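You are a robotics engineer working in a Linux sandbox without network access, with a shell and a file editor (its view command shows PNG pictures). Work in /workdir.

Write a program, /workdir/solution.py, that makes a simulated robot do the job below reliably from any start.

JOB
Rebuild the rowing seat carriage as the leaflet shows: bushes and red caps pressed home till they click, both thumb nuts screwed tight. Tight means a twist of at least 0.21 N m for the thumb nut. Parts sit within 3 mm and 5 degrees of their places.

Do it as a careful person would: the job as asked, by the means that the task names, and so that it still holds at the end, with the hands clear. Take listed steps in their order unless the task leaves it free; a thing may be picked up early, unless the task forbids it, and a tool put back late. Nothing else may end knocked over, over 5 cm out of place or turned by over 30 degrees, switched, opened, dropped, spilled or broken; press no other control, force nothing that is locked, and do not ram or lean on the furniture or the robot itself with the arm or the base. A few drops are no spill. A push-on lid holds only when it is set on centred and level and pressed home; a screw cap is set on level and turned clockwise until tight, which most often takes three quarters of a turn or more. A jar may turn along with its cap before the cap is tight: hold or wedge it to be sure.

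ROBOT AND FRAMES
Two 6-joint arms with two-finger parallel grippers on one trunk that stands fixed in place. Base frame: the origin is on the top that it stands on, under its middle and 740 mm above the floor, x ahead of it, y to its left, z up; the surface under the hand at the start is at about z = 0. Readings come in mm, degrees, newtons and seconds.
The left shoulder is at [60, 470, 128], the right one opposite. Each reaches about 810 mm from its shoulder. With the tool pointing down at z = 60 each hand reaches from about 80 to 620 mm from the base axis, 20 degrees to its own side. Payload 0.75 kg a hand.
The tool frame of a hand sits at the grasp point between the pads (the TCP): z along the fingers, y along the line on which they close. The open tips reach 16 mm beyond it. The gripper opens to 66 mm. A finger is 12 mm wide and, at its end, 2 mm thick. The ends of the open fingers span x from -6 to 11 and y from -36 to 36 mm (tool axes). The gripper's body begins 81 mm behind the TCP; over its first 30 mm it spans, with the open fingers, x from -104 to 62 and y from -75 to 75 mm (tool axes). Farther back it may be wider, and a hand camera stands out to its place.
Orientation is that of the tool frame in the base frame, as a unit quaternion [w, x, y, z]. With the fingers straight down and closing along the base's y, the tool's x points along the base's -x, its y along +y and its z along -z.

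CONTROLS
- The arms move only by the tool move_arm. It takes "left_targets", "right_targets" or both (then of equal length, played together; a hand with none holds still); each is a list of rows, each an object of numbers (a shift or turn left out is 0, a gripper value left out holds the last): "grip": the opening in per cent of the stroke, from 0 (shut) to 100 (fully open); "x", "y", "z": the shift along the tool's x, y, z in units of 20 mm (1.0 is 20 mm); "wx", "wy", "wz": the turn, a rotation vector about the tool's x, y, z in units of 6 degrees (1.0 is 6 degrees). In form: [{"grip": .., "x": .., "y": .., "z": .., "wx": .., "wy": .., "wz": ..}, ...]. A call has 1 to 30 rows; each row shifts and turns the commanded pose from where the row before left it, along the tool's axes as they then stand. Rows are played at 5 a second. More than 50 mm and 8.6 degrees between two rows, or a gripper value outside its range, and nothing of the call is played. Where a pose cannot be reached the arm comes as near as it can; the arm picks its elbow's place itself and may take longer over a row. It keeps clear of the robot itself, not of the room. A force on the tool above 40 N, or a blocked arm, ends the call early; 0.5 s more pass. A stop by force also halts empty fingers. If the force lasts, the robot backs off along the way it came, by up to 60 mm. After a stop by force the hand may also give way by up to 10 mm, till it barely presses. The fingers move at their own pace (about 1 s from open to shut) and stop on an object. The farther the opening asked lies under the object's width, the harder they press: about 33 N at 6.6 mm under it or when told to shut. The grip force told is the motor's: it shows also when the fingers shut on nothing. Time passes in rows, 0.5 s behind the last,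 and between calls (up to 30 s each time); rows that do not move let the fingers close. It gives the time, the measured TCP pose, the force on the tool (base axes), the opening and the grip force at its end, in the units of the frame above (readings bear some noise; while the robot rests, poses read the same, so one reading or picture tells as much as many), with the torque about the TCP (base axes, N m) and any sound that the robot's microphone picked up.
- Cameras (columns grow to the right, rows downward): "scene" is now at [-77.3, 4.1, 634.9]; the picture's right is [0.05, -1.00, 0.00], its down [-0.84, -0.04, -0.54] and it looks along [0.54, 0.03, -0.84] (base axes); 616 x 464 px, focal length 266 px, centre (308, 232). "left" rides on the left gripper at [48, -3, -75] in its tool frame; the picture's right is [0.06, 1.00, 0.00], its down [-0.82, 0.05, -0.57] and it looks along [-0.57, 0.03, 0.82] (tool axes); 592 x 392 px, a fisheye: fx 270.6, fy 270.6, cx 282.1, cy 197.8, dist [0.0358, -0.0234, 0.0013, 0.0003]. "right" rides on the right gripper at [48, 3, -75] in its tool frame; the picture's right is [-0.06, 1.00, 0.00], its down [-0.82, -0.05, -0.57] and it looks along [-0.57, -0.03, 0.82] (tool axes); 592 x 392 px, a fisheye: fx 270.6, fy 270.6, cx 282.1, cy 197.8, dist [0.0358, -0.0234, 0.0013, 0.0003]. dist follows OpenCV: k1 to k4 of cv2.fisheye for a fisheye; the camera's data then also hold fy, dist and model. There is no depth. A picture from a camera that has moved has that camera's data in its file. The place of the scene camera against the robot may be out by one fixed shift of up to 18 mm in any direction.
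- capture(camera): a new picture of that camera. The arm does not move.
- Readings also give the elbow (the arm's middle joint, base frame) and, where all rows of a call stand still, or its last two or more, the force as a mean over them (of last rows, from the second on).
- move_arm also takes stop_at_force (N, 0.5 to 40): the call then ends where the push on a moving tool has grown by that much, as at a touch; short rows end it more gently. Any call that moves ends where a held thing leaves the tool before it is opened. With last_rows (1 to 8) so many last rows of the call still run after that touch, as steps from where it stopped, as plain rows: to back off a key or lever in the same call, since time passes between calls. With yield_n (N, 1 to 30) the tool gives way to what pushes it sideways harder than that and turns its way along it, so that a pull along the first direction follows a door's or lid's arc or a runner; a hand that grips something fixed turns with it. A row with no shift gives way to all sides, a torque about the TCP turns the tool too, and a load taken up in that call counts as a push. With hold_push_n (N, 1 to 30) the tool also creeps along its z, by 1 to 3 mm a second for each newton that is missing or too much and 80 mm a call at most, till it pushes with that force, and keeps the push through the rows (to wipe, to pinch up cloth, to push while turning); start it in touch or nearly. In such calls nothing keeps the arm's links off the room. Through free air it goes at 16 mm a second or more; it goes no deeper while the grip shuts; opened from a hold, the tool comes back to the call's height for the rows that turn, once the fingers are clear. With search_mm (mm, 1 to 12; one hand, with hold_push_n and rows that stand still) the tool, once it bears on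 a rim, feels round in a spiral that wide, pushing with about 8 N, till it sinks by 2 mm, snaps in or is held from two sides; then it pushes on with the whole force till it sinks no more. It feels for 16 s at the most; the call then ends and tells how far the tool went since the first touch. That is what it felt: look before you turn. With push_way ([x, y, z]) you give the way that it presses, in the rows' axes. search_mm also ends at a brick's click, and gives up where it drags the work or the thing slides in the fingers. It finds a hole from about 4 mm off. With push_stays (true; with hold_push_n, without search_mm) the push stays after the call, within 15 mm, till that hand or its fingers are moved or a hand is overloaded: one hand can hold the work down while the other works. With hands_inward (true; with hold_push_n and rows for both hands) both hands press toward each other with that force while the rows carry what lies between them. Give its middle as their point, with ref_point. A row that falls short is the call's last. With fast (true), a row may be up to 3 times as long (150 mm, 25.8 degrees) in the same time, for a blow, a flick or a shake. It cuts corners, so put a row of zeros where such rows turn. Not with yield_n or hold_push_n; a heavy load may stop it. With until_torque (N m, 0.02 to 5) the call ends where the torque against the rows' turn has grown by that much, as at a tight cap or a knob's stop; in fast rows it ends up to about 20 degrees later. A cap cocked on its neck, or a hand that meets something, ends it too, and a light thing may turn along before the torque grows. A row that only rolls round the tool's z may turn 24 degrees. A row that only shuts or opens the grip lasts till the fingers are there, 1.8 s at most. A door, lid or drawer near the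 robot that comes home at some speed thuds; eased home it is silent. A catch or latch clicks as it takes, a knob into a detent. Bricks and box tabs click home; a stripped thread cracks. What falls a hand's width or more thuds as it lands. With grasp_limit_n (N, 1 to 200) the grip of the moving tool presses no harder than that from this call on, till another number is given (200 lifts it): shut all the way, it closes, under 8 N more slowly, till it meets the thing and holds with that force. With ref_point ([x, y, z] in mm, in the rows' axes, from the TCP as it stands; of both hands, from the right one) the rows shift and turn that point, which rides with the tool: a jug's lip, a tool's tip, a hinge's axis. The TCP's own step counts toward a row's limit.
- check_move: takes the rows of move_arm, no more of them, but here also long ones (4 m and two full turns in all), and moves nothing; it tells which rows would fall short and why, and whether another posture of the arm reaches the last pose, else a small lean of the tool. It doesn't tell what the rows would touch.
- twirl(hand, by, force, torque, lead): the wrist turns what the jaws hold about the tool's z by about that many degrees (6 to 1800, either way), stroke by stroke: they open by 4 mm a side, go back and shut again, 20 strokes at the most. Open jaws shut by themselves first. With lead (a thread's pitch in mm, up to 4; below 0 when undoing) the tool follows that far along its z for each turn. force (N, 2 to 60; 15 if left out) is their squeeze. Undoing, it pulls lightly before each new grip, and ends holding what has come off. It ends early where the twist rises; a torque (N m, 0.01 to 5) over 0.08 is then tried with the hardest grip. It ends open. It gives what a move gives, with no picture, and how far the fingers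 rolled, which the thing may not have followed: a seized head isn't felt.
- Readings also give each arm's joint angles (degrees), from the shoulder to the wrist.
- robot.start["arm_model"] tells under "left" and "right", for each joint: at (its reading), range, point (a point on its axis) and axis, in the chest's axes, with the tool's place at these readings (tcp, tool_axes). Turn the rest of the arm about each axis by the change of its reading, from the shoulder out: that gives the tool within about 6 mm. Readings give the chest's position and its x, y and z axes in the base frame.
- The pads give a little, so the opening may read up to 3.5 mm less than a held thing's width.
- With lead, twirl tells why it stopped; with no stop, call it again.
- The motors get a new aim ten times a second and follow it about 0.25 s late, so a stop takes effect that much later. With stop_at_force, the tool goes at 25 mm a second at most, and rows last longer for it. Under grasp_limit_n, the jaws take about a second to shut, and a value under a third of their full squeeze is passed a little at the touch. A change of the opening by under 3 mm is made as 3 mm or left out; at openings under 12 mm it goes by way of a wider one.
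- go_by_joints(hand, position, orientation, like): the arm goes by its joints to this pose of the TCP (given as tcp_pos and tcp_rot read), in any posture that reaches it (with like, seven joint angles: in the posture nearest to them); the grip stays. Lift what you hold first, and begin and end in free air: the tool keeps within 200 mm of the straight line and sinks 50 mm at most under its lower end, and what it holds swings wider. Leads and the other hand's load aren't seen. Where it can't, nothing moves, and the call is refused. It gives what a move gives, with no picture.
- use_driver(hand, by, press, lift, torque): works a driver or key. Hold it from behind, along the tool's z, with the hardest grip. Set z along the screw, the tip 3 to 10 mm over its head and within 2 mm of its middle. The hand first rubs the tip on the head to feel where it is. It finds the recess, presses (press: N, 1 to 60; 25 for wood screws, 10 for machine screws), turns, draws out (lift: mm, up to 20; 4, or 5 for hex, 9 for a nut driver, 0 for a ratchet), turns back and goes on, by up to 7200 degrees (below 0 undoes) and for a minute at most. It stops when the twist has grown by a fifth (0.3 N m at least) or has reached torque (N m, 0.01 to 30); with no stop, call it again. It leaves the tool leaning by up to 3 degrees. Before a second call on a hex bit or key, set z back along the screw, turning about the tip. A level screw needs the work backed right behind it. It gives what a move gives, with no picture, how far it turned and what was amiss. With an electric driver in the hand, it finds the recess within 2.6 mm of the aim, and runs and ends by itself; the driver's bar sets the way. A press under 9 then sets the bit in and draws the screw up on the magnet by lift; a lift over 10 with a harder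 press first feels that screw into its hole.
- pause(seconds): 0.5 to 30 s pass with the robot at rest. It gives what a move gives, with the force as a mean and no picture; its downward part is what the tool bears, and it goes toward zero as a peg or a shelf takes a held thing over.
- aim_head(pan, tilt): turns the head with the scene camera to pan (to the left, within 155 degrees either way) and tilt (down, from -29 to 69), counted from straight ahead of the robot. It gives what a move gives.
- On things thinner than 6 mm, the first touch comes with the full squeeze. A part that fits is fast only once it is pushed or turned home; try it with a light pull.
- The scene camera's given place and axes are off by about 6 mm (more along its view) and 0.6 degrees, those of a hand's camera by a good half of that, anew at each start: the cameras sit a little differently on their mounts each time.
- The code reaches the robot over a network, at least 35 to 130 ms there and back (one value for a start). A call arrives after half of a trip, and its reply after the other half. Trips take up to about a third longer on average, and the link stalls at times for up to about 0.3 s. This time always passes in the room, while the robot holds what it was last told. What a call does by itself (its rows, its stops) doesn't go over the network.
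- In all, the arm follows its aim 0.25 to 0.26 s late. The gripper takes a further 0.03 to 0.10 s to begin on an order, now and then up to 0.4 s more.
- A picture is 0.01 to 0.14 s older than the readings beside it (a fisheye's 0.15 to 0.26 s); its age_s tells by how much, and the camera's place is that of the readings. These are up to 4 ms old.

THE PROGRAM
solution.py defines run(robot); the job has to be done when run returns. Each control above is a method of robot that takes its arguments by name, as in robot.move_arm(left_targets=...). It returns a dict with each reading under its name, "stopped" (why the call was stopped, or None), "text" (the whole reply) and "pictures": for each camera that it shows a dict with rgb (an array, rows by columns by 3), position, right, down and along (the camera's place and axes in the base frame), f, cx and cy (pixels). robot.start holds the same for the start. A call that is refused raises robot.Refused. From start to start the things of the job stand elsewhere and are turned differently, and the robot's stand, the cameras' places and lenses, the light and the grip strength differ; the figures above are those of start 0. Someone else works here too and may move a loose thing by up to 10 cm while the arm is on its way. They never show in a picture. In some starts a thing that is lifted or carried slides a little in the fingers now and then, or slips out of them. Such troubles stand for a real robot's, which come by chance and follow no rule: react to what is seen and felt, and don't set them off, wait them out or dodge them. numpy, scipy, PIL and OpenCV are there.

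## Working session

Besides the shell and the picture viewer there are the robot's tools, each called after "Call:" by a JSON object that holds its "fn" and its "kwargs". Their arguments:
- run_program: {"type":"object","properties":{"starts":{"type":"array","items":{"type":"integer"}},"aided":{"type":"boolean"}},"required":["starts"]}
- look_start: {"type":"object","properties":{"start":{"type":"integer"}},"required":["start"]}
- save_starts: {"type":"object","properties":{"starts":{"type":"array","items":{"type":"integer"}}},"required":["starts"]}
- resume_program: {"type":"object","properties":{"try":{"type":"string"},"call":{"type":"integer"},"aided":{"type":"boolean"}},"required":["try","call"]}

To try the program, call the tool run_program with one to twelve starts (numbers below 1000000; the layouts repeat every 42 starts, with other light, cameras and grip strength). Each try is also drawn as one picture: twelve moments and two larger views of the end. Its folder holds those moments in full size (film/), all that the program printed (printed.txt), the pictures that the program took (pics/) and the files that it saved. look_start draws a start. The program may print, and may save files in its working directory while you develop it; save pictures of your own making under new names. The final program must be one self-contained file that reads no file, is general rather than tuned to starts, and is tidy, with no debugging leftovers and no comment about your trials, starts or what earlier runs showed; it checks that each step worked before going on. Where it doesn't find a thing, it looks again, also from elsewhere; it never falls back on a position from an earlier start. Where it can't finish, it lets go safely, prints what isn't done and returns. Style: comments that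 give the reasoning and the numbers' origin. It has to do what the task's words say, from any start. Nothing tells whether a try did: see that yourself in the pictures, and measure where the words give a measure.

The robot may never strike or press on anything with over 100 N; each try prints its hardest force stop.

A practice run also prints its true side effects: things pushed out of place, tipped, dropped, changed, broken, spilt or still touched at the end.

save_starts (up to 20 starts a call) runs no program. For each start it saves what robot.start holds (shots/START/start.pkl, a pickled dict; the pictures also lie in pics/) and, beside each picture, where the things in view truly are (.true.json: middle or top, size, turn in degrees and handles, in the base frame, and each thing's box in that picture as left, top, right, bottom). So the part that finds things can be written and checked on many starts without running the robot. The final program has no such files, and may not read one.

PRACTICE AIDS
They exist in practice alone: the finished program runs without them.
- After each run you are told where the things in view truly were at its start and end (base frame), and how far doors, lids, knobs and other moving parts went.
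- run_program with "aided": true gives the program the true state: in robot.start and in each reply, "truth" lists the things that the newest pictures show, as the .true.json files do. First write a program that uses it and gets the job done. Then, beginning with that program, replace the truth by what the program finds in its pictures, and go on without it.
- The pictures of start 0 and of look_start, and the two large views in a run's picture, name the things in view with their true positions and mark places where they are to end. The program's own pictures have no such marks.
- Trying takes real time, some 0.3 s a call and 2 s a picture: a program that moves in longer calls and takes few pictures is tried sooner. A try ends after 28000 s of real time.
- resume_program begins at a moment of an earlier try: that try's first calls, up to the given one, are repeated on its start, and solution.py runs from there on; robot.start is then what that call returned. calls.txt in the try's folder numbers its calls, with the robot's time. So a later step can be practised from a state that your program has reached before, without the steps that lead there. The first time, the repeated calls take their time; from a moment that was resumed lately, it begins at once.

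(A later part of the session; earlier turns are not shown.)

```bash
cd /workdir; cat src/30_arm.py src/40_things.py
```

```text
# ------------------------------------------------------------------ the gripper

STROKE = 66.0
TIP = 16.4      # the fingertips' reach beyond the TCP
PAD_X = 2.5     # the middle of a fingertip's width, along the tool's x

# Sections through a finger, measured in the hand cameras' pictures: z, the span in x,
# and how far its inner and outer face lie outside half the opening.
FINGER = np.array([[TIP, -2, 8, 0, 2.5], [-25, -17, 18, 4, 20], [-44, -25, 26, 6, 27],
                   [-58, -27, 25, 7, 28], [-81, -22, 22, 7, 28]])


def finger_corners(width, side):
    return np.array([[x, side * (width / 2 + y), z]
                     for z, *spans in FINGER for x in spans[:2] for y in spans[2:]])


@cache
def gripper_points(width):
    """Points on the fingers and the gripper's body, dense enough that no pin fits between them."""
    points = []
    for z in np.arange(TIP, -81, -7.5):
        x0, x1, inner, outer = (np.interp(-z, -FINGER[:, 0], FINGER[:, column]) for column in range(1, 5))
        points += [[x, side * (width / 2 + y), z] for side in (-1, 1)
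                   for x in np.linspace(x0, x1, int((x1 - x0) / 13) + 2)
                   for y in np.linspace(inner, outer, int((outer - inner) / 13) + 2)]
    # The rail, the two cameras and the wrist.
    for xs, ys, zs in (((-22, 0, 22), np.linspace(-75, 75, 7), (-81, -111)), ((38, 62), (-15, 15), (-68, -100)),
                       ((-104, -80, -55), (-35, 0, 35), (-92, -135)), ((-40, 40), (-40, 40), (-160, -220))):
        points += [[x, y, z] for x in xs for y in ys for z in zs]
    return np.array(points, float)


def leaning(yaw, tilt=0.0):
    """Tool axes for fingers that point down, tilted toward the heading yaw, and close across it."""
    return turn(Z * yaw) @ turn(Y * (180 - tilt))


def finger_edges(width):
    """The sharp edges of both fingers that stand out against the table in the hand's camera."""
    edges = []
    for side in (-1, 1):
        near, far, root, back, knuckle = (
            [x, side * (width / 2 + y), z] for x, y, z in
            [(7.69, -0.1, 16.44), (-1.94, -0.14, 16.44), (-24.95, 6.27, -46.7),
             (7.69, 2.32, 16.44), (14.81, 17.33, -18.8)])
        edges += [straight(near, far, -side * Y, 1.8), straight(far, root, -side * Y),
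                  straight(back, knuckle, X + side * Y, 2.8)]
    return joined(edges)


def nominal_mount(hand):
    """Pose of a hand's camera in the tool frame: the stated one, with its usual decimals."""
    side = 1 if hand == "right" else -1
    axes = np.array([[-0.0597 * side, 0.9982, -0.0002 * side], [-0.8168, -0.0489 * side, -0.5748],
                     [-0.5738, -0.0342 * side, 0.8183]]).T
    return pose([48, 2.9 * side, -74.7], Rotation.from_matrix(axes).as_matrix())


# ------------------------------------------------------------------ the arms

def read_pose(reading, hand):
    w, x, y, z = reading[hand + "_tcp_rot"]
    return pose(reading[hand + "_tcp_pos"], Rotation.from_quat([x, y, z, w]).as_matrix())


class Chain:
    """Kinematics of one arm, elbow up.

    Its angles: azimuth, the upper arm's lean from the vertical, elbow, forearm
    roll, wrist pitch, tool roll.
    """

    NEAR = 90.0     # the wrist keeps this far from the shoulder's upright axis, where the azimuth would flip

    def __init__(self, start, hand):
        model = {key: np.array(value, float) for key, value in start["arm_model"][hand].items()}
        real = model["range"][:, 1] > model["range"][:, 0]
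        points, axes = model["point"][real] + start["chest position"], model["axis"][real]
        tcp = model["tcp"] + start["chest position"]
        self.shoulder = points[1]
        self.upper, self.fore, self.hand = length(np.diff([*points[[1, 2, 4]], tcp], axis=0))
        angles = self.angles(pose(tcp, model["tool_axes"].T))
        across = turn(Z * angles[0]) @ Y
        own_axes = [Z, across, across, points[4] - points[2], across, tcp - points[4]]
        signs = np.sign((axes * own_axes).sum(1))
        ends = angles[:, None] + signs[:, None] * (model["range"][real] - model["at"][real, None])
        self.low, self.high = ends.min(1), ends.max(1)
        # Stay clear of the stretched elbow and the straight wrist, where small moves need large turns,
        # and leave the tool some roll for corrections.
        self.low[2], self.low[4] = 14, 12
        self.low[5], self.high[5] = -166, 166

    def links(self, angles):
        """The elbow's and the wrist's place, and the tool's axes."""
        forearm = turn(Z * angles[0]) @ turn(Y * (angles[1] + angles[2]))
        elbow = self.shoulder + self.upper * (forearm @ turn(-Y * angles[2]))[:, 2]
        return (elbow, elbow + self.fore * forearm[:, 2],
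                forearm @ turn(Z * angles[3]) @ turn(Y * angles[4]) @ turn(Z * angles[5]))

    def pose(self, angles):
        _, wrist, axes = self.links(angles)
        return pose(wrist + self.hand * axes[:, 2], axes)

    def angles(self, tool):
        """The angles for a pose; out of reach, the arm is stretched toward it."""
        wrist = tool[:3, 3] - self.hand * tool[:3, 2] - self.shoulder
        cosine = (wrist @ wrist - self.upper ** 2 - self.fore ** 2) / (2 * self.upper * self.fore)
        elbow = np.arccos(np.clip(cosine, -1, 1))
        lean = (np.arctan2(length(wrist[:2]), wrist[2])
                - np.arctan2(self.fore * np.sin(elbow), self.upper + self.fore * np.cos(elbow)))
        azimuth, lean, elbow = heading(wrist), np.degrees(lean), np.degrees(elbow)
        rest = (turn(Z * azimuth) @ turn(Y * (lean + elbow))).T @ tool[:3, :3]
        return np.array([azimuth, lean, elbow, heading(rest[:2, 2]), off_upright(rest[:, 2]),
                         heading([-rest[2, 0], rest[2, 1]])])

    def drawn_in(self, tool):
        """The level shift along the arm that brings a pose within reach."""
        wrist = tool[:3, 3] - self.hand * tool[:3, 2] - self.shoulder
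        reach = (self.upper + self.fore) * np.cos(np.radians(self.low[2] / 2 + 2))
        out = length(wrist[:2])
        return unit(wrist * [1, 1, 0]) * (np.clip(out, self.NEAR + 15, np.sqrt(max(reach ** 2 - wrist[2] ** 2, 4e4))) - out)

    def slack(self, angles):
        """The least distance of any joint from the end of its range, with 4 mm of the wrist's way as a degree."""
        out = np.sin(np.radians(np.cumsum(angles[1:3]))) @ [self.upper, self.fore]
        return min(*(angles - self.low), *(self.high - angles), (out - self.NEAR) / 4)

    def levers(self, angles):
        """The tool's level distance from the shoulder and the elbow, in 500 and 300 mm."""
        upper, fore, hand = np.sin(np.radians(np.cumsum(angles[[1, 2, 4]]))) * [self.upper, self.fore, self.hand]
        return np.array([(upper + fore + hand) / 500, (fore + hand) / 300])


class Belief:
    """One Gaussian belief about the frame's place and about the errors of arms and cameras."""

    # The spread of each quantity before anything is seen, from the robot's description.
    SHARED = {"frame": [30, 30, 8], "scene": [9, 9, 11, 0.6, 0.6, 0.6]}
    PER_ARM = {"joints": [1.5, 2, 2, 2.5, 2.5, 2.5], "base": [3, 3, 3, 0.2, 0.2, 0], "sag": [0.5, 0.5],
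               "play": [0.1] * 6, "mount": [2.7, 2.1, 3.5, 0.3, 0.3, 0.3], "drift": [0.6] * 3 + [0.2] * 3}

    def __init__(self):
        spreads = dict(self.SHARED)
        spreads.update({(hand, name): spread for hand in ("left", "right") for name, spread in self.PER_ARM.items()})
        ends = np.cumsum([len(spread) for spread in spreads.values()])
        self.at = {key: slice(end - len(spread), end) for (key, spread), end in zip(spreads.items(), ends)}
        self.spread = np.concatenate(list(spreads.values())).astype(float)
        self.mean, self.cov = np.zeros(ends[-1]), np.diag(self.spread ** 2)

    def forget(self, key, kept):
        """Let a quantity fade back toward its prior."""
        at = self.at[key]
        self.mean[at] *= kept
        self.cov[at] *= kept
        self.cov[:, at] *= kept
        self.cov[at, at] += np.diag((1 - kept ** 2) * self.spread[at] ** 2)

    def loosen(self, key, spread):
        self.cov[self.at[key], self.at[key]] += np.diag(np.square(spread))

    def frame(self, state=None):
        x, y, yaw = (self.mean if state is None else state)[self.at["frame"]]
        return pose([x, y, 0], turn(Z * yaw))


class Arm:
    """One arm: where its tool truly is, and how to bring it somewhere despite sag and friction."""

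    # A joint comes to rest short of its command by about this much friction, and gravity
    # adds this much at the shoulder and the elbow for each unit of Chain.levers.
    FRICTION = np.array([0.3, 0.72, 0.45, 0.16, 0.09, 0.25])
    SAG = np.array([1.3, 0.48])
    LEAST = np.array([0.04, 0.12, 0.04, 0.03, 0.03, 0.1])   # smaller moves of a joint are left out
    LEAN = 1.3          # how far the tool may lean so that a large joint need not move

    def __init__(self, robot, hand, belief):
        self.robot, self.hand, self.belief = robot, hand, belief
        self.chain, self.mount0 = Chain(robot.start, hand), nominal_mount(hand)
        self.stated_mount = invert(read_pose(robot.start, hand)) @ View(robot.start["pictures"][hand]).pose
        self.reading = robot.start
        self.clicked = False                    # whether a click was heard since this was last cleared
        self.angles = self.chain.angles(read_pose(robot.start, hand))
        self.command = read_pose(robot.start, hand)     # the commanded pose, which rows are relative to,
        self.sure = False                               # and whether it is known exactly
        self.way = np.zeros(6)                  # the way in which each joint moved last
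        # Each joint's lag as (offset, friction), refined from where its moves end.
        self.lag = np.c_[np.zeros(6), self.FRICTION]
        self.lag_cov = np.array([np.diag([0.15 ** 2, (0.3 * band) ** 2]) for band in self.FRICTION])
        self.bias = np.zeros((2, 6))            # what is left of the lag in the present posture, for either way
        self.barred = []                        # tool poses at which the robot would not go on
        self.load = None                        # the Part in the fingers, in the tool's axes

    @property
    def width(self):
        return self.reading[self.hand + "_width"]

    @property
    def twist(self):
        """The torque with which the tool turns its load clockwise."""
        return -read_pose(self.reading, self.hand)[:3, 2] @ self.reading[self.hand + "_torque"]

    @property
    def focus(self):
        """The point of the tool that has to be exact: the held part's underside, or else the fingertips."""
        return TIP * Z if self.load is None else self.load.place[:3, 3]

    def tool(self, angles=None, state=None):
        """The tool's true pose when the joints read these angles."""
        angles = self.angles if angles is None else angles
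        state = self.belief.mean if state is None else state
        joints, base, sag, play, drift = (state[self.belief.at[self.hand, name]]
                                          for name in ("joints", "base", "sag", "play", "drift"))
        true = angles + joints + play * self.way
        true[1:3] += sag * self.chain.levers(angles)
        foot = pose(self.chain.shoulder)
        return nudge(nudge(foot, base) @ invert(foot) @ self.chain.pose(true), drift)

    def mount(self, state=None):
        return nudge(self.mount0, (self.belief.mean if state is None else state)[self.belief.at[self.hand, "mount"]])

    def camera(self, state=None):
        return self.tool(state=state) @ self.mount(state)

    def solve(self, goal, rounds=4):
        """The joint readings at which the tool truly has this pose."""
        angles = self.chain.angles(goal)
        for _ in range(rounds):
            angles = self.chain.angles(goal @ invert(self.tool(angles)) @ self.chain.pose(angles))
        return angles

    def note(self, reading):
        angles = self.chain.angles(read_pose(reading, self.hand))
        change = angles - self.angles
        # What the model leaves unexplained changes over some 20 degrees of the large joints.
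        self.belief.forget((self.hand, "drift"), 0.97 * np.exp(-length(change / [20, 20, 20, 40, 40, 90])))
        self.reading, self.angles = reading, angles
        self.clicked |= bool(re.search(r"heard:.*(snap|click)", reading["text"]))

    def dragging(self, angles):
        """The way and strength of each joint's friction. The shoulder's grows with its load."""
        return self.way * [1, self.chain.levers(angles)[0], 1, 1, 1, 1]

    def trailing(self, angles):
        """How far the joints come to rest beyond their commands."""
        lag = np.where(self.way > 0, *self.bias) + self.lag[:, 0] - self.dragging(angles) * self.lag[:, 1]
        lag[1:3] += self.SAG * self.chain.levers(angles)
        return lag

    def jump(self, angles):
        """Go by the joints, which also makes the commanded pose known."""
        self.way = np.where(abs(angles - self.angles) > 0.7, np.sign(angles - self.angles), 0)
        self.bias[:] = 0
        goal = self.chain.pose(angles - self.trailing(angles))
        x, y, z, w = Rotation.from_matrix(goal[:3, :3]).as_quat()
        try:
            self.note(self.robot.go_by_joints(hand=self.hand, position=goal[:3, 3].tolist(), orientation=[w, x, y, z],
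                                              like=list(self.reading[self.hand + "_joint angles"])))
            self.command, self.sure = goal, not self.reading["stopped"]
        except self.robot.Refused:
            say("   jump refused", angles)  #DEV
            self.sure = False

    def lose_command(self):
        """After a stop or a push of its own, the robot commands about what holds the arm where it is."""
        self.way, self.bias = np.zeros(6), np.zeros((2, 6))
        self.command, self.sure = self.chain.pose(self.angles - self.trailing(self.angles)), False

    def rows_to(self, goal):
        """Rows that take the command to this pose; a row may hold 50 mm and 8.6 degrees."""
        step = step_to(goal, self.command)
        count = int(max(length(step[:3]) / 49, length(step[3:]) / 8.4)) + 1
        rows = []
        for _ in range(count):
            own = (step.reshape(2, 3) / count) @ self.command[:3, :3] / [[20], [6]]
            rows.append(dict(zip(("x", "y", "z", "wx", "wy", "wz"), own.ravel().tolist())))
            self.command = nudge(self.command, step / count)
        return rows

    def play(self, rows, **options):
        """Send rows, 30 at a time; True if all were played."""
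        for first in range(0, len(rows), 30):
            self.note(self.robot.move_arm(**{self.hand + "_targets": rows[first:first + 30]}, **options))
            if "out of reach" in self.reading["text"]:
                self.lose_command()
                self.barred.append(self.tool())
                raise Trouble("the arm is in its own way")
            if self.reading["stopped"] or "hold_push_n" in options:
                self.lose_command()
            if self.reading["stopped"]:
                return False
        return True

    def follow(self, path, opening=None, **options):
        """Move the joints through these readings, one a row, and let them settle. True if nothing stopped them."""
        rows, line, at = [], [self.command], self.angles
        aim = self.chain.angles(self.command)
        for angles in path:
            moves = abs(angles - at) > self.LEAST
            self.way, at = np.where(moves, np.sign(angles - at), self.way), np.where(moves, angles, at)
            aim = np.where(moves, at - self.trailing(at), aim)
            rows += self.rows_to(self.chain.pose(aim))
            line += [nudge(line[-1], t * step_to(self.command, line[-1])) for t in np.linspace(0.2, 1, 5)]
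        rows.append({})
        if opening is not None:
            rows[0]["grip"] = float(np.clip(100 * opening / STROKE, 0, 100))
        way = self.way
        played = self.play(rows, **options)
        if not played and "row's line" in self.reading["stopped"]:
            # After a touch the command goes back along its line until the tool barely presses.
            self.way = way
            barely = self.chain.pose(self.angles - self.trailing(self.angles))
            self.command = min(line, key=lambda command: length(command[:3, 3] - barely[:3, 3]))
        return played

    def learn_lag(self, before, wanted):
        """Kalman update of each joint's lag from where it came to rest after a clear move through free air."""
        for joint in np.flatnonzero(((wanted - before) * self.way > 1) & (wanted[2] > 35)):
            effect = np.array([1, -self.dragging(wanted)[joint]])
            gain = self.lag_cov[joint] @ effect
            gain /= effect @ gain + (0.1 + 0.25 * self.FRICTION[joint]) ** 2
            self.lag[joint] += gain * np.clip(self.angles[joint] - wanted[joint], -0.5, 0.5)
            self.lag_cov[joint] += 0.02 ** 2 * np.diag([1, 0.2]) - np.outer(gain, effect @ self.lag_cov[joint])

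    def swing(self, stations, **options):
        """Move through joint readings, evenly in between, with a soft start and stop."""
        stations = np.array([self.angles, *stations])
        self.bias[:] = 0
        cost = [0.0]
        for a, b in zip(stations, stations[1:]):
            shift = length(np.diff([self.chain.pose(a + t * (b - a))[:3, 3] for t in (0, 0.5, 1)], axis=0)).sum()
            spin = length(step_to(self.chain.pose(b), self.chain.pose(a))[3:])
            cost.append(cost[-1] + max(shift / 40, spin / 7.5, abs(b - a).max() / 7.5, 1e-3))
        times = np.linspace(0, 1, int(cost[-1]) + 4)[1:]
        done = np.cumsum(np.minimum(np.minimum(np.arange(len(times)), np.arange(len(times))[::-1]) + 0.5, 2))
        path = np.array([np.interp(done / done[-1] * cost[-1], cost, joint) for joint in stations.T]).T
        played = self.follow(path, **options)
        if played and self.sure:
            self.learn_lag(path[-4:][0], path[-1])
        return played

    def spared(self, angles, last, leans):
        """Readings that put the focus where these do, but leave azimuth and elbow as they last were.

        The large joints stick and then slip by some millimetres; the wrist does not. It makes up for them
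        as long as that leans the tool by no more than the given degrees.
        """
        moves = slopes(lambda angles: self.chain.pose(angles) @ pose(self.focus), angles)
        kept, large, others = [0, 1, 2, 5], [0, 2], [1, 3, 4, 5]
        changes = np.eye(6)[:, large]
        changes[others] = -np.linalg.lstsq(moves[np.ix_(kept, others)], moves[np.ix_(kept, large)])[0]
        most = leans / np.maximum(length((moves[3:] @ changes).T), abs(changes).max(0) / 3)
        return angles + changes @ np.clip((last - angles)[large], -most, most)

    def slide(self, goal, pace=15.0, leans=(LEAN, LEAN), **options):
        """Move the tool straight to a true pose, at most pace mm a row. True if nothing stopped it."""
        here, path = self.tool(), [self.angles]
        step = step_to(goal, here)
        count = int(max(length(step[:3]) / pace, length(step[3:]) / 5)) + 2
        done = np.cumsum(np.r_[np.ones(count - 1), 0.4])
        for t in done / done[-1]:
            path.append(self.spared(self.solve(nudge(here, step * t)), path[-1], np.array(leans)))
        played = self.follow(path[1:], **options)
        if played:
            # What a large joint misses is mostly friction, and holds for that way alone. What the wrist
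            # misses is sag, unless it touches something.
            telling = np.array([self.way > 0, self.way < 0])
            telling[:, 3:] = "stop_at_force" not in options
            moved = abs(path[-1] - path[0]) > self.LEAST
            self.bias += telling * moved * np.clip(0.7 * (self.angles - path[-1]), -1, 1)
        return played

    def roll(self, by, pace=24.0, **options):
        """Turn the last joint alone, by at most pace degrees a row. True if nothing stopped it."""
        count = int(abs(by) / pace) + 1
        self.command, self.way[5] = self.command @ pose(axes=turn(Z * by)), np.sign(by)
        return self.play([{"wz": by / count / 6}] * count, **options)

    def picture(self):
        """A view from this hand's camera, with the fingers marked as hiding the room."""
        view = View(self.robot.capture(camera=self.hand)["pictures"][self.hand])
        # The arm creeps on a little after a move; the picture tells the readings that go with it.
        self.angles = self.chain.angles(view.pose @ invert(self.stated_mount))
        view.pose = self.camera()
        for side in (-1, 1):
            corners = finger_corners(self.width, side)[:-4]
            between = (corners[:, None] + corners[None]) / 2
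            pixels = view.pixels(carry(invert(self.mount()), between.reshape(-1, 3)))
            # The fingers' roots and the gripper's body fill the picture's lower corners.
            view.cover(np.vstack([pixels, view.centre + [side * 300, 200], [pixels[pixels[:, 1].argmax(), 0], 400]]))
        return view

    def find_fingers(self, picture):
        """Learn how the camera sits on the hand from the fingers in its picture."""
        view, edges, belief = View(picture), finger_edges(self.width), self.belief

        def place_of(state):
            return invert(self.mount(state))

        dark = -np.log(view.rgb.mean(-1) + 25)
        start = search_edges(view, edges, place_of, belief.mean, belief.cov, dark, (5, 4, 3, 2))
        fit = fit_edges(view, lambda _: edges, place_of, belief.mean, belief.cov, (4, 3, 2, 1.5), to_lighter, start)
        if fit.share > 0.6:
            belief.mean, belief.cov = fit.state, fit.cov
        return fit.share > 0.6


# ------------------------------------------------------------------ shapes
# Each has a hull of points, and tells the signed distance of points given in its own axes.

class Box:
    def __init__(self, low, high):
        self.low, self.high = np.array(low, float), np.array(high, float)
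        self.hull = np.array(list(product(*zip(self.low, self.high))))

    def distance(self, points):
        beyond = np.maximum(self.low - points, points - self.high)
        return length(np.maximum(beyond, 0)) + np.minimum(beyond.max(-1), 0)


class Post:
    def __init__(self, radius, height):
        self.radius, self.height = radius, height
        self.hull = np.vstack([radius * spokes(10) + z * Z for z in (0, height)])

    def distance(self, points):
        beyond = np.stack([length(points[..., :2]) - self.radius, abs(points[..., 2] - self.height / 2) - self.height / 2], -1)
        return length(np.maximum(beyond, 0)) + np.minimum(beyond.max(-1), 0)


# ------------------------------------------------------------------ the frame
# Sizes were measured in close pictures. The frame's axes: origin on the table under
# its middle, x toward the side of the thick axles, y along its length.

DECK = 28.0                                     # top of the frame's plate
DECK_HALF = np.array([59.6, 95.6])              # where grey meets the tray's wood
TRAY_HALF = np.array([73.0, 109.0])
# Below the height "smooth" nothing on a pin can catch a part.
Pin = namedtuple("Pin", "x y radius top smooth")
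AXLES = [Pin(13.5, side * 70.0, 6.0, 101.5, 87.0) for side in (1, -1)]
THIN_PINS = [Pin(-36.5, side * 36.0, 4.0, 104.5, 99.0) for side in (1, -1)]
ALL_PINS = Pin(0.0, 0.0, 0.0, 104.5, 96.0)      # the side plate goes over all four at once


def rectangle(half, height):
    corners = np.array([[1, 1], [-1, 1], [-1, -1], [1, -1], [1, 1]]) * half
    return joined([straight([*a, height], [*b, height], [*unit(a + b), 0]) for a, b in zip(corners, corners[1:])])


DECK_EDGES = rectangle(DECK_HALF, DECK)

# The part of the table that the arms can reach, as a grid of 4 mm cells.
CELL = 4.0
CORNER = np.array([-120.0, -640.0])
GROUND = np.stack(np.meshgrid(*map(np.arange, CORNER, [760, 640], [CELL] * 2), [0.0], indexing="ij"), -1)[:, :, 0]
FROM_SHOULDER = np.hypot(GROUND[..., 0] - 60, abs(GROUND[..., 1]) - 470)
UNDER_ARMS = (FROM_SHOULDER < 112) | ((GROUND[..., 0] < 30) & (abs(GROUND[..., 1]) > 390))    # their feet and clamps
IN_REACH = (FROM_SHOULDER < 730) & ~UNDER_ARMS


def greyness(view):
    return ramp(-view.tones[..., :2].sum(-1), 0.12, 0.3)


def brownness(view):
    return ramp(view.tones[..., 0], 0.04, 0.14) * ramp(view.tones[..., 1], -0.1, 0)


def best_rectangle(layers, yaws):
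    """Place and yaw of the best match of (map, half size, rim only, weight) layers on the grid."""
    offsets = np.stack(np.mgrid[-35:36, -35:36], -1) * CELL
    best = -np.inf, None, None
    for yaw in yaws:
        local, score = abs(offsets @ turn(Z * yaw)[:2, :2]), 0
        for image, half, rim, weight in layers:
            inside = (half - local).min(-1)
            kernel = ((inside > 0) & (inside < (rim or np.inf))).astype(np.float32)
            score = score + weight * cv2.filter2D(image, -1, kernel / kernel.sum(), borderType=cv2.BORDER_CONSTANT)
        cell = np.unravel_index(score.argmax(), score.shape)
        if score[cell] > best[0]:
            best = score[cell], GROUND[cell][:2], yaw
    return best


def spot_frame(view):
    """Rough place and yaw of the frame: a grey plate in a brown rim. None if there is none."""
    pixels = view.project(GROUND + Z * DECK)
    grey, brown = sample(greyness(view), pixels), sample(brownness(view), pixels)
    score, place, yaw = best_rectangle([(grey, DECK_HALF, 0, 1), (brown - grey, TRAY_HALF, 13, 1)], range(-90, 90, 6))
    return np.r_[place, yaw] if score > 1.0 else None
```

```bash
cd /workdir; cat src/45_parts.py src/47_plate.py
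```

```text
# ------------------------------------------------------------------ the round parts

class Kind(Post):
    """A kind of round part. Its axes: origin in the middle of its underside, z up its bore.

    profile lists (radius, height) from within the bore, over the underside, up the outside and in over the top.
    holds tells how high the fingertips take it when it stands upright and, unless both ends are alike,
    upside down. side is how far its axis is off upright when it lies, flutes the depth of a knob's eight hollows.
    """

    def __init__(self, name, tint, holds, profile, side=90.0, flutes=0.0):
        self.name, self.tint, self.holds, self.side, self.flutes = name, tint, holds, side, flutes
        self.profile = np.array(profile, float)
        super().__init__(*self.profile.max(0))
        self.outside = self.profile[self.profile[:, 1].argmin() + 1:self.profile[:, 1].argmax() + 1]
        self.reversible = len(holds) == 1
        self.widths = 2 * (self.outside[:, 0].min() + 0.8), 2 * self.radius
        self.opening = 2 * self.radius + 12     # of the fingers that are to take it
        self.mesh = self.fluted(self.profile[:, :1], spokes(48))[..., None] * spokes(48) + self.profile[:, None, 1:] * Z
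        self.round_way = np.roll(self.mesh, -1, 1) - self.mesh
        self.rims = self.mesh + self.round_way / 2
        self.normals = unit(np.cross(self.round_way[1:] + self.round_way[:-1], np.diff(self.rims, axis=0)))

    def fluted(self, radius, points):
        """A radius of the profile, less the knob's hollow in the direction of these points."""
        wave = np.sin(4 * np.arctan2(points[..., 1], points[..., 0]))
        return radius - self.flutes * wave ** 2 * (radius > 10)

    def rise(self, axis):
        """How high its middle is above the surface on which it rests with this axis."""
        return (self.profile[:, 0] * length(axis[:2]) - (self.profile[:, 1] - self.height / 2) * axis[2]).max()

    def contains(self, points):
        """Whether points lie well within the part's material."""
        radius = self.fluted(np.interp(points[..., 2], self.outside[:, 1], self.outside[:, 0], 0, 0), points)
        off_axis, off_middle = length(points[..., :2]), abs(points[..., 2] - self.height / 2)
        return (off_axis < radius - 0.2) & (off_axis > self.profile[-1, 0] + 0.3) & (off_middle < self.height / 2 - 0.9)

    def edges(self, place):
        """The outline and the dark mouth of the bore, for a camera in which the part has this pose."""
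        eye = invert(place)[:3, 3]
        facing = ((eye - self.rims[:-1]) * self.normals).sum(-1) > 0
        folds = facing[:-1] != facing[1:]
        folds[0] = facing[1]
        if self.profile[-1, 0] > 0:
            folds[-1] = facing[-2]
        found = [Edges(self.rims[1:-1][folds], unit(self.round_way[1:-1][folds]),
                       (self.normals[:-1] + self.normals[1:])[folds])]
        for i, j in np.argwhere((facing != np.roll(facing, 1, 1)) & (np.diff(self.profile[:, 1]) > 3)[:, None]):
            found.append(straight(self.mesh[i, j], self.mesh[i + 1, j],
                                  self.normals[i, j] + self.normals[i, j - 1], 2.5, 1))
        edges = joined(found)
        toward = edges.points[:, None] + np.geomspace(1, 60, 24)[:, None] * unit(eye - edges.points)[:, None]
        return Edges(*(part[~self.contains(toward).any(1)] for part in edges))


def bored(low_bore, outside, high_bore=0.0):
    """A profile from its outside and its bores; their mouths have a chamfer of 0.8 mm."""
    top = outside[-1][1]
    mouth = [(high_bore + 0.8, top), (high_bore, top - 0.8), (high_bore, top - 2)] if high_bore else [(0, top)]
    return [(low_bore, 2), (low_bore, 0.8), (low_bore + 0.8, 0), *outside, *mouth]


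def tube(outer, bore, height):
    return bored(bore, [(outer - 0.8, 0), (outer, 0.8), (outer, height - 0.8), (outer - 0.8, height)], bore)


RING = Kind("spacer ring", "black", [1.5], tube(11, 6.5, 8))
SEAT_ROLLER = Kind("seat roller", "white", [28, 28],
                   bored(6.5, [(24.2, 0), (24.8, 0.8), (23, 6), (23, 44), (24.8, 49), (24.2, 49.7)], 9.9))
BUSH = Kind("bronze bush", "bronze", [9, 8.5],
            bored(6.5, [(8.2, 0), (9, 0.8), (9, 12), (13.3, 12.01), (14, 12.7), (14, 15.3), (13.3, 16)], 6.5), side=67)
GUIDE_ROLLER = Kind("guide roller", "blue", [7], tube(16, 4.5, 22))
SLEEVE = Kind("spacer sleeve", "black", [22], tube(8, 4.5, 40))
NUT = Kind("thumb nut", "black", [13, 1.5],
           bored(3.4, [(8, 0), (8, 8.5), (15.35, 13.4), (15.35, 23.9), (14.2, 25)]), flutes=1.43)
CAP = Kind("push cap", "red", [4, 4], bored(4, [(9, 0), (9, 13.5), (6.5, 16)]))
KINDS = [RING, SEAT_ROLLER, BUSH, GUIDE_ROLLER, SLEEVE, NUT, CAP]


def likeness(view, tint):
    """From 0 to 1, how much each pixel has a part's colour."""
    red, yellow, light = cv2.split(view.tones)
    warm = red + yellow
    if tint == "grey":
        return greyness(view) * ramp(light, -1.3, -0.9)
    if tint == "blue":
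        return ramp(-warm, 0.55, 0.95)
    if tint == "red":
        return ramp(red, 0.2, 0.45) * ramp(red - yellow, 0.2, 0.45)
    if tint == "bronze":
        return ramp(yellow + 0.3 * np.clip(-light, 0, 1), 0.2, 0.45) * ramp(yellow - red, -0.15, 0)
    if tint == "white":
        return ramp(0.2 * light - warm, 0.1, 0.25) * ramp(light, -0.55, -0.2) * ramp(-warm, 1.0, 0.8)
    return ramp(-light - 0.6 * np.clip(warm, -0.5, 0.5), 0.35, 0.75) * ramp(abs(warm + 0.15), 0.75, 0.55)


def match(view, like, kind, middles, axis=Z):
    """How well a part would fit the picture at each of these places: its colour within, and not without."""
    sight = middles - view.pose[:3, 3]
    # The margin is a pixel, or the change in size that 8 mm of error in range would make.
    margin = np.maximum(1.1 * length(sight) / view.focal[0], 1 + 8 * kind.radius / length(sight) / 2)[:, None, None]
    across = unit(np.cross(sight, axis + 1e-3 * X))
    ways = (spokes(14)[:, :1] * across[:, None] + spokes(14)[:, 1:2] * np.cross(across, unit(sight))[:, None])
    along = ways @ axis
    radial = ways - along[..., None] * axis
    profile = kind.outside - [0, kind.height / 2]
    extreme = profile[(length(radial)[..., None] * profile[:, 0] + along[..., None] * profile[:, 1]).argmax(-1)]
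    rim = extreme[..., :1] * unit(radial) + extreme[..., 1:] * axis
    rim, ways = (np.hstack([a, (a + np.roll(a, 1, 1)) / 2]) for a in (rim, ways))
    inner, outer, around = (view.project(middles[:, None] + rim + k * margin * ways) for k in (-1, 1, 3))
    seen = sample(view.usable, inner) * sample(view.usable, outer)
    contrast = ((sample(like, inner) - sample(like, outer)) * seen).sum(1) / np.maximum(seen.sum(1), 20)
    # Parts rest on the table or the frame; their drawings in the leaflet and the things in the rack do not.
    return contrast * np.maximum(ramp(sample(view.table, around).mean(1), 0, 0.4), middles[:, 2] > DECK)


def spot(view, kind, ground, attitudes, least=0.35):
    """Parts of this kind that rest on the ground points with one of these sets of axes, as (score, pose)."""
    like = likeness(view, kind.tint)
    rough = cv2.dilate(like * view.usable, np.ones((5, 5)))
    rises = [kind.rise(axes[:, 2]) * Z for axes in attitudes]
    probes = view.project(ground[:, None] + 0.8 * kind.height * Z + 0.7 * kind.radius * spokes(4))
    likely = sample(rough, probes).mean(1) > 0.5
    if len(attitudes) > 1:
        likely |= sample(rough, view.project(ground + rises[-1])) > 0.5
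    # The leaflet, the floor and the robot are large patches of white or black; no part lies in the midst of one.
    wide = view.project(ground[:, None] + rises[0] + (kind.radius + kind.height / 2 + 8) * spokes(8))
    ground = ground[likely & (sample(like, wide).mean(1) < 0.6)]
    if not len(ground):
        return []
    scores = np.hstack([[match(view, like, kind, chunk + rise, axes[:, 2]) for axes, rise in zip(attitudes, rises)]
                        for chunk in np.array_split(ground, len(ground) // 2000 + 1)])
    fine = np.stack(np.meshgrid(*[np.arange(-3, 3.1, 0.75)] * 2, [0]), -1).reshape(-1, 3)
    found = []
    while scores.max() > 0.5 * least and len(found) < 8:
        near = length(ground - ground[scores.max(0).argmax()]) < 1.2 * kind.radius + 8
        options = []
        for row in {0, *np.argsort(-scores[:, near].max(1))[:4]}:
            axes, middles = attitudes[row], ground[near][scores[row, near].argmax()] + rises[row] + fine
            refined = match(view, like, kind, middles, axes[:, 2])
            options.append((refined.max(), pose(middles[refined.argmax()] - axes[:, 2] * kind.height / 2, axes)))
        found.append(max(options, key=lambda option: option[0]))
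        scores[:, near] = -1
    return [(score, place) for score, place in found if score > least]


def hub_shown(view, place):
    """For a nut at this pose: 1 if its bright steel hub is seen, -1 if it should be but is not, else 0."""
    if unit(carry(invert(place), view.pose[:3, 3]))[2] > -0.6:
        return 0
    hub, knob = (np.median(sample(view.tones[..., 2], view.project(carry(place, radius * spokes(16) + height * Z))))
                 for radius, height in ((6, 0), (12.5, 11.5)))
    return 1 if hub > knob + 0.5 else -1


def fit_part(view, eye, part, spread, pivot=None, reaches=(7, 5, 3, 2)):
    """Refine a part's pose for a camera at the pose eye. Gives the pose and the share of its edges that fit.

    The pose is uncertain by this spread of steps, which turn about the pivot or else the part's middle.
    """
    kind, centre = part.kind, pose(part.middle if pivot is None else pivot)
    held = invert(centre) @ part.place
    mean, cov = np.zeros(6), np.diag(np.square(spread, dtype=float))
    # A knob's flutes repeat every 45 degrees, so it is tried at three turns.
    turns = [np.r_[0, 0, 0, yaw * part.axis] for yaw in ((0, -15, 15) if kind.flutes else (0,))]

    def place_of(step):
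        return invert(eye) @ nudge(centre, step) @ held

    def best_from(start):
        return max((fit_edges(view, kind.edges, place_of, mean, cov, (*reaches[2:], 1.5), state=start + step)
                    for step in turns), key=merit)

    def merit(fit):
        return fit.share - 0.01 * np.square(fit.state / (np.array(spread) + 0.1)).sum()

    fit = best_from(mean)
    if fit.share < 0.8:
        start = search_edges(view, kind.edges(place_of(mean)), place_of, mean, cov, likeness(view, kind.tint), reaches)
        fit = max(fit, best_from(start), key=merit)
    keep("part", view, eye=eye, kind=kind.name, place=part.place, spread=spread, pivot=pivot, result=eye @ place_of(fit.state), share=fit.share)  #DEV
    return eye @ place_of(fit.state), fit.share * min(fit.count / 20, 1)


# ------------------------------------------------------------------ the side plate

class Plate:
    """The side plate. Its axes: origin in the middle of its underside, x toward the flange, y along its length."""

    name, tint, flutes = "side plate", "grey", 0
    half = np.array([59.0, 95.0])
    thickness, height, hole = 3.0, 22.0, 4.4
    widths, opening = (thickness, thickness), 17.0

    def __init__(self):
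        self.boxes = [Box([*-self.half, 0], [*self.half, self.thickness]),
                      Box([self.half[0] - self.thickness, -self.half[1], 0], [*self.half, self.height])]
        sheet = np.array(list(product(np.linspace(-1, 1, 7), np.linspace(-1, 1, 11), [0]))) * [*self.half, 0]
        self.hull = np.vstack([sheet, sheet[-11:] + self.height * Z])

    def distance(self, points):
        return np.minimum(*(box.distance(points) for box in self.boxes))

    def edges(self, place):
        """The outline and the holes, for a camera in which the plate has this pose."""
        eye, ring = invert(place)[:3, 3], spokes(14)
        found = [Edges([pin.x, pin.y, self.thickness] + self.hole * ring, np.cross(Z, ring), -ring)
                 for pin in AXLES + THIN_PINS]
        for box in self.boxes:
            for start, end in combinations(box.hull, 2):
                # Of the two faces that meet in an edge of the outline, one is seen and one is not.
                faces = np.where(start == box.high, 1, -1) * (start == end)
                if abs(faces).sum() == 2 and ((eye - start) * faces > 0).sum() == 1 and length(end - start) > 5:
                    found.append(straight(start, end, faces, 6, 3.5))
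        edges = joined(found)
        hidden = np.zeros(len(edges.points), bool)
        for box in self.boxes:
            entry, leave = np.sort([(end - edges.points) / (eye - edges.points + 1e-9) for end in (box.low, box.high)], 0)
            hidden |= np.maximum(entry.max(1), 0.002) < leave.min(1)
        return Edges(*(part[~hidden] for part in edges))


PLATE = Plate()
# Seen only from afar, the plate may have its flange on either side and lean on something.
ROUGH_PLATE = Box([*-PLATE.half - 8, -10], [*PLATE.half + 8, 45])


def spot_plate(view, where):
    """Rough place and yaw of a grey sheet with wood all round it, within the cells 'where'. None if there is none."""
    pixels = view.project(GROUND + 12 * Z)
    grey = sample(likeness(view, PLATE.tint) * view.usable, pixels) * where
    wood = sample(np.maximum(view.table, brownness(view)) * view.usable, pixels)
    score, place, yaw = best_rectangle([(grey - wood, PLATE.half, 0, 1), (wood - grey, PLATE.half + 18, 16, 1)],
                                       range(-90, 90, 6))
    return pose([*place, 9], turn(Z * yaw)) if score > 0.6 else None
```

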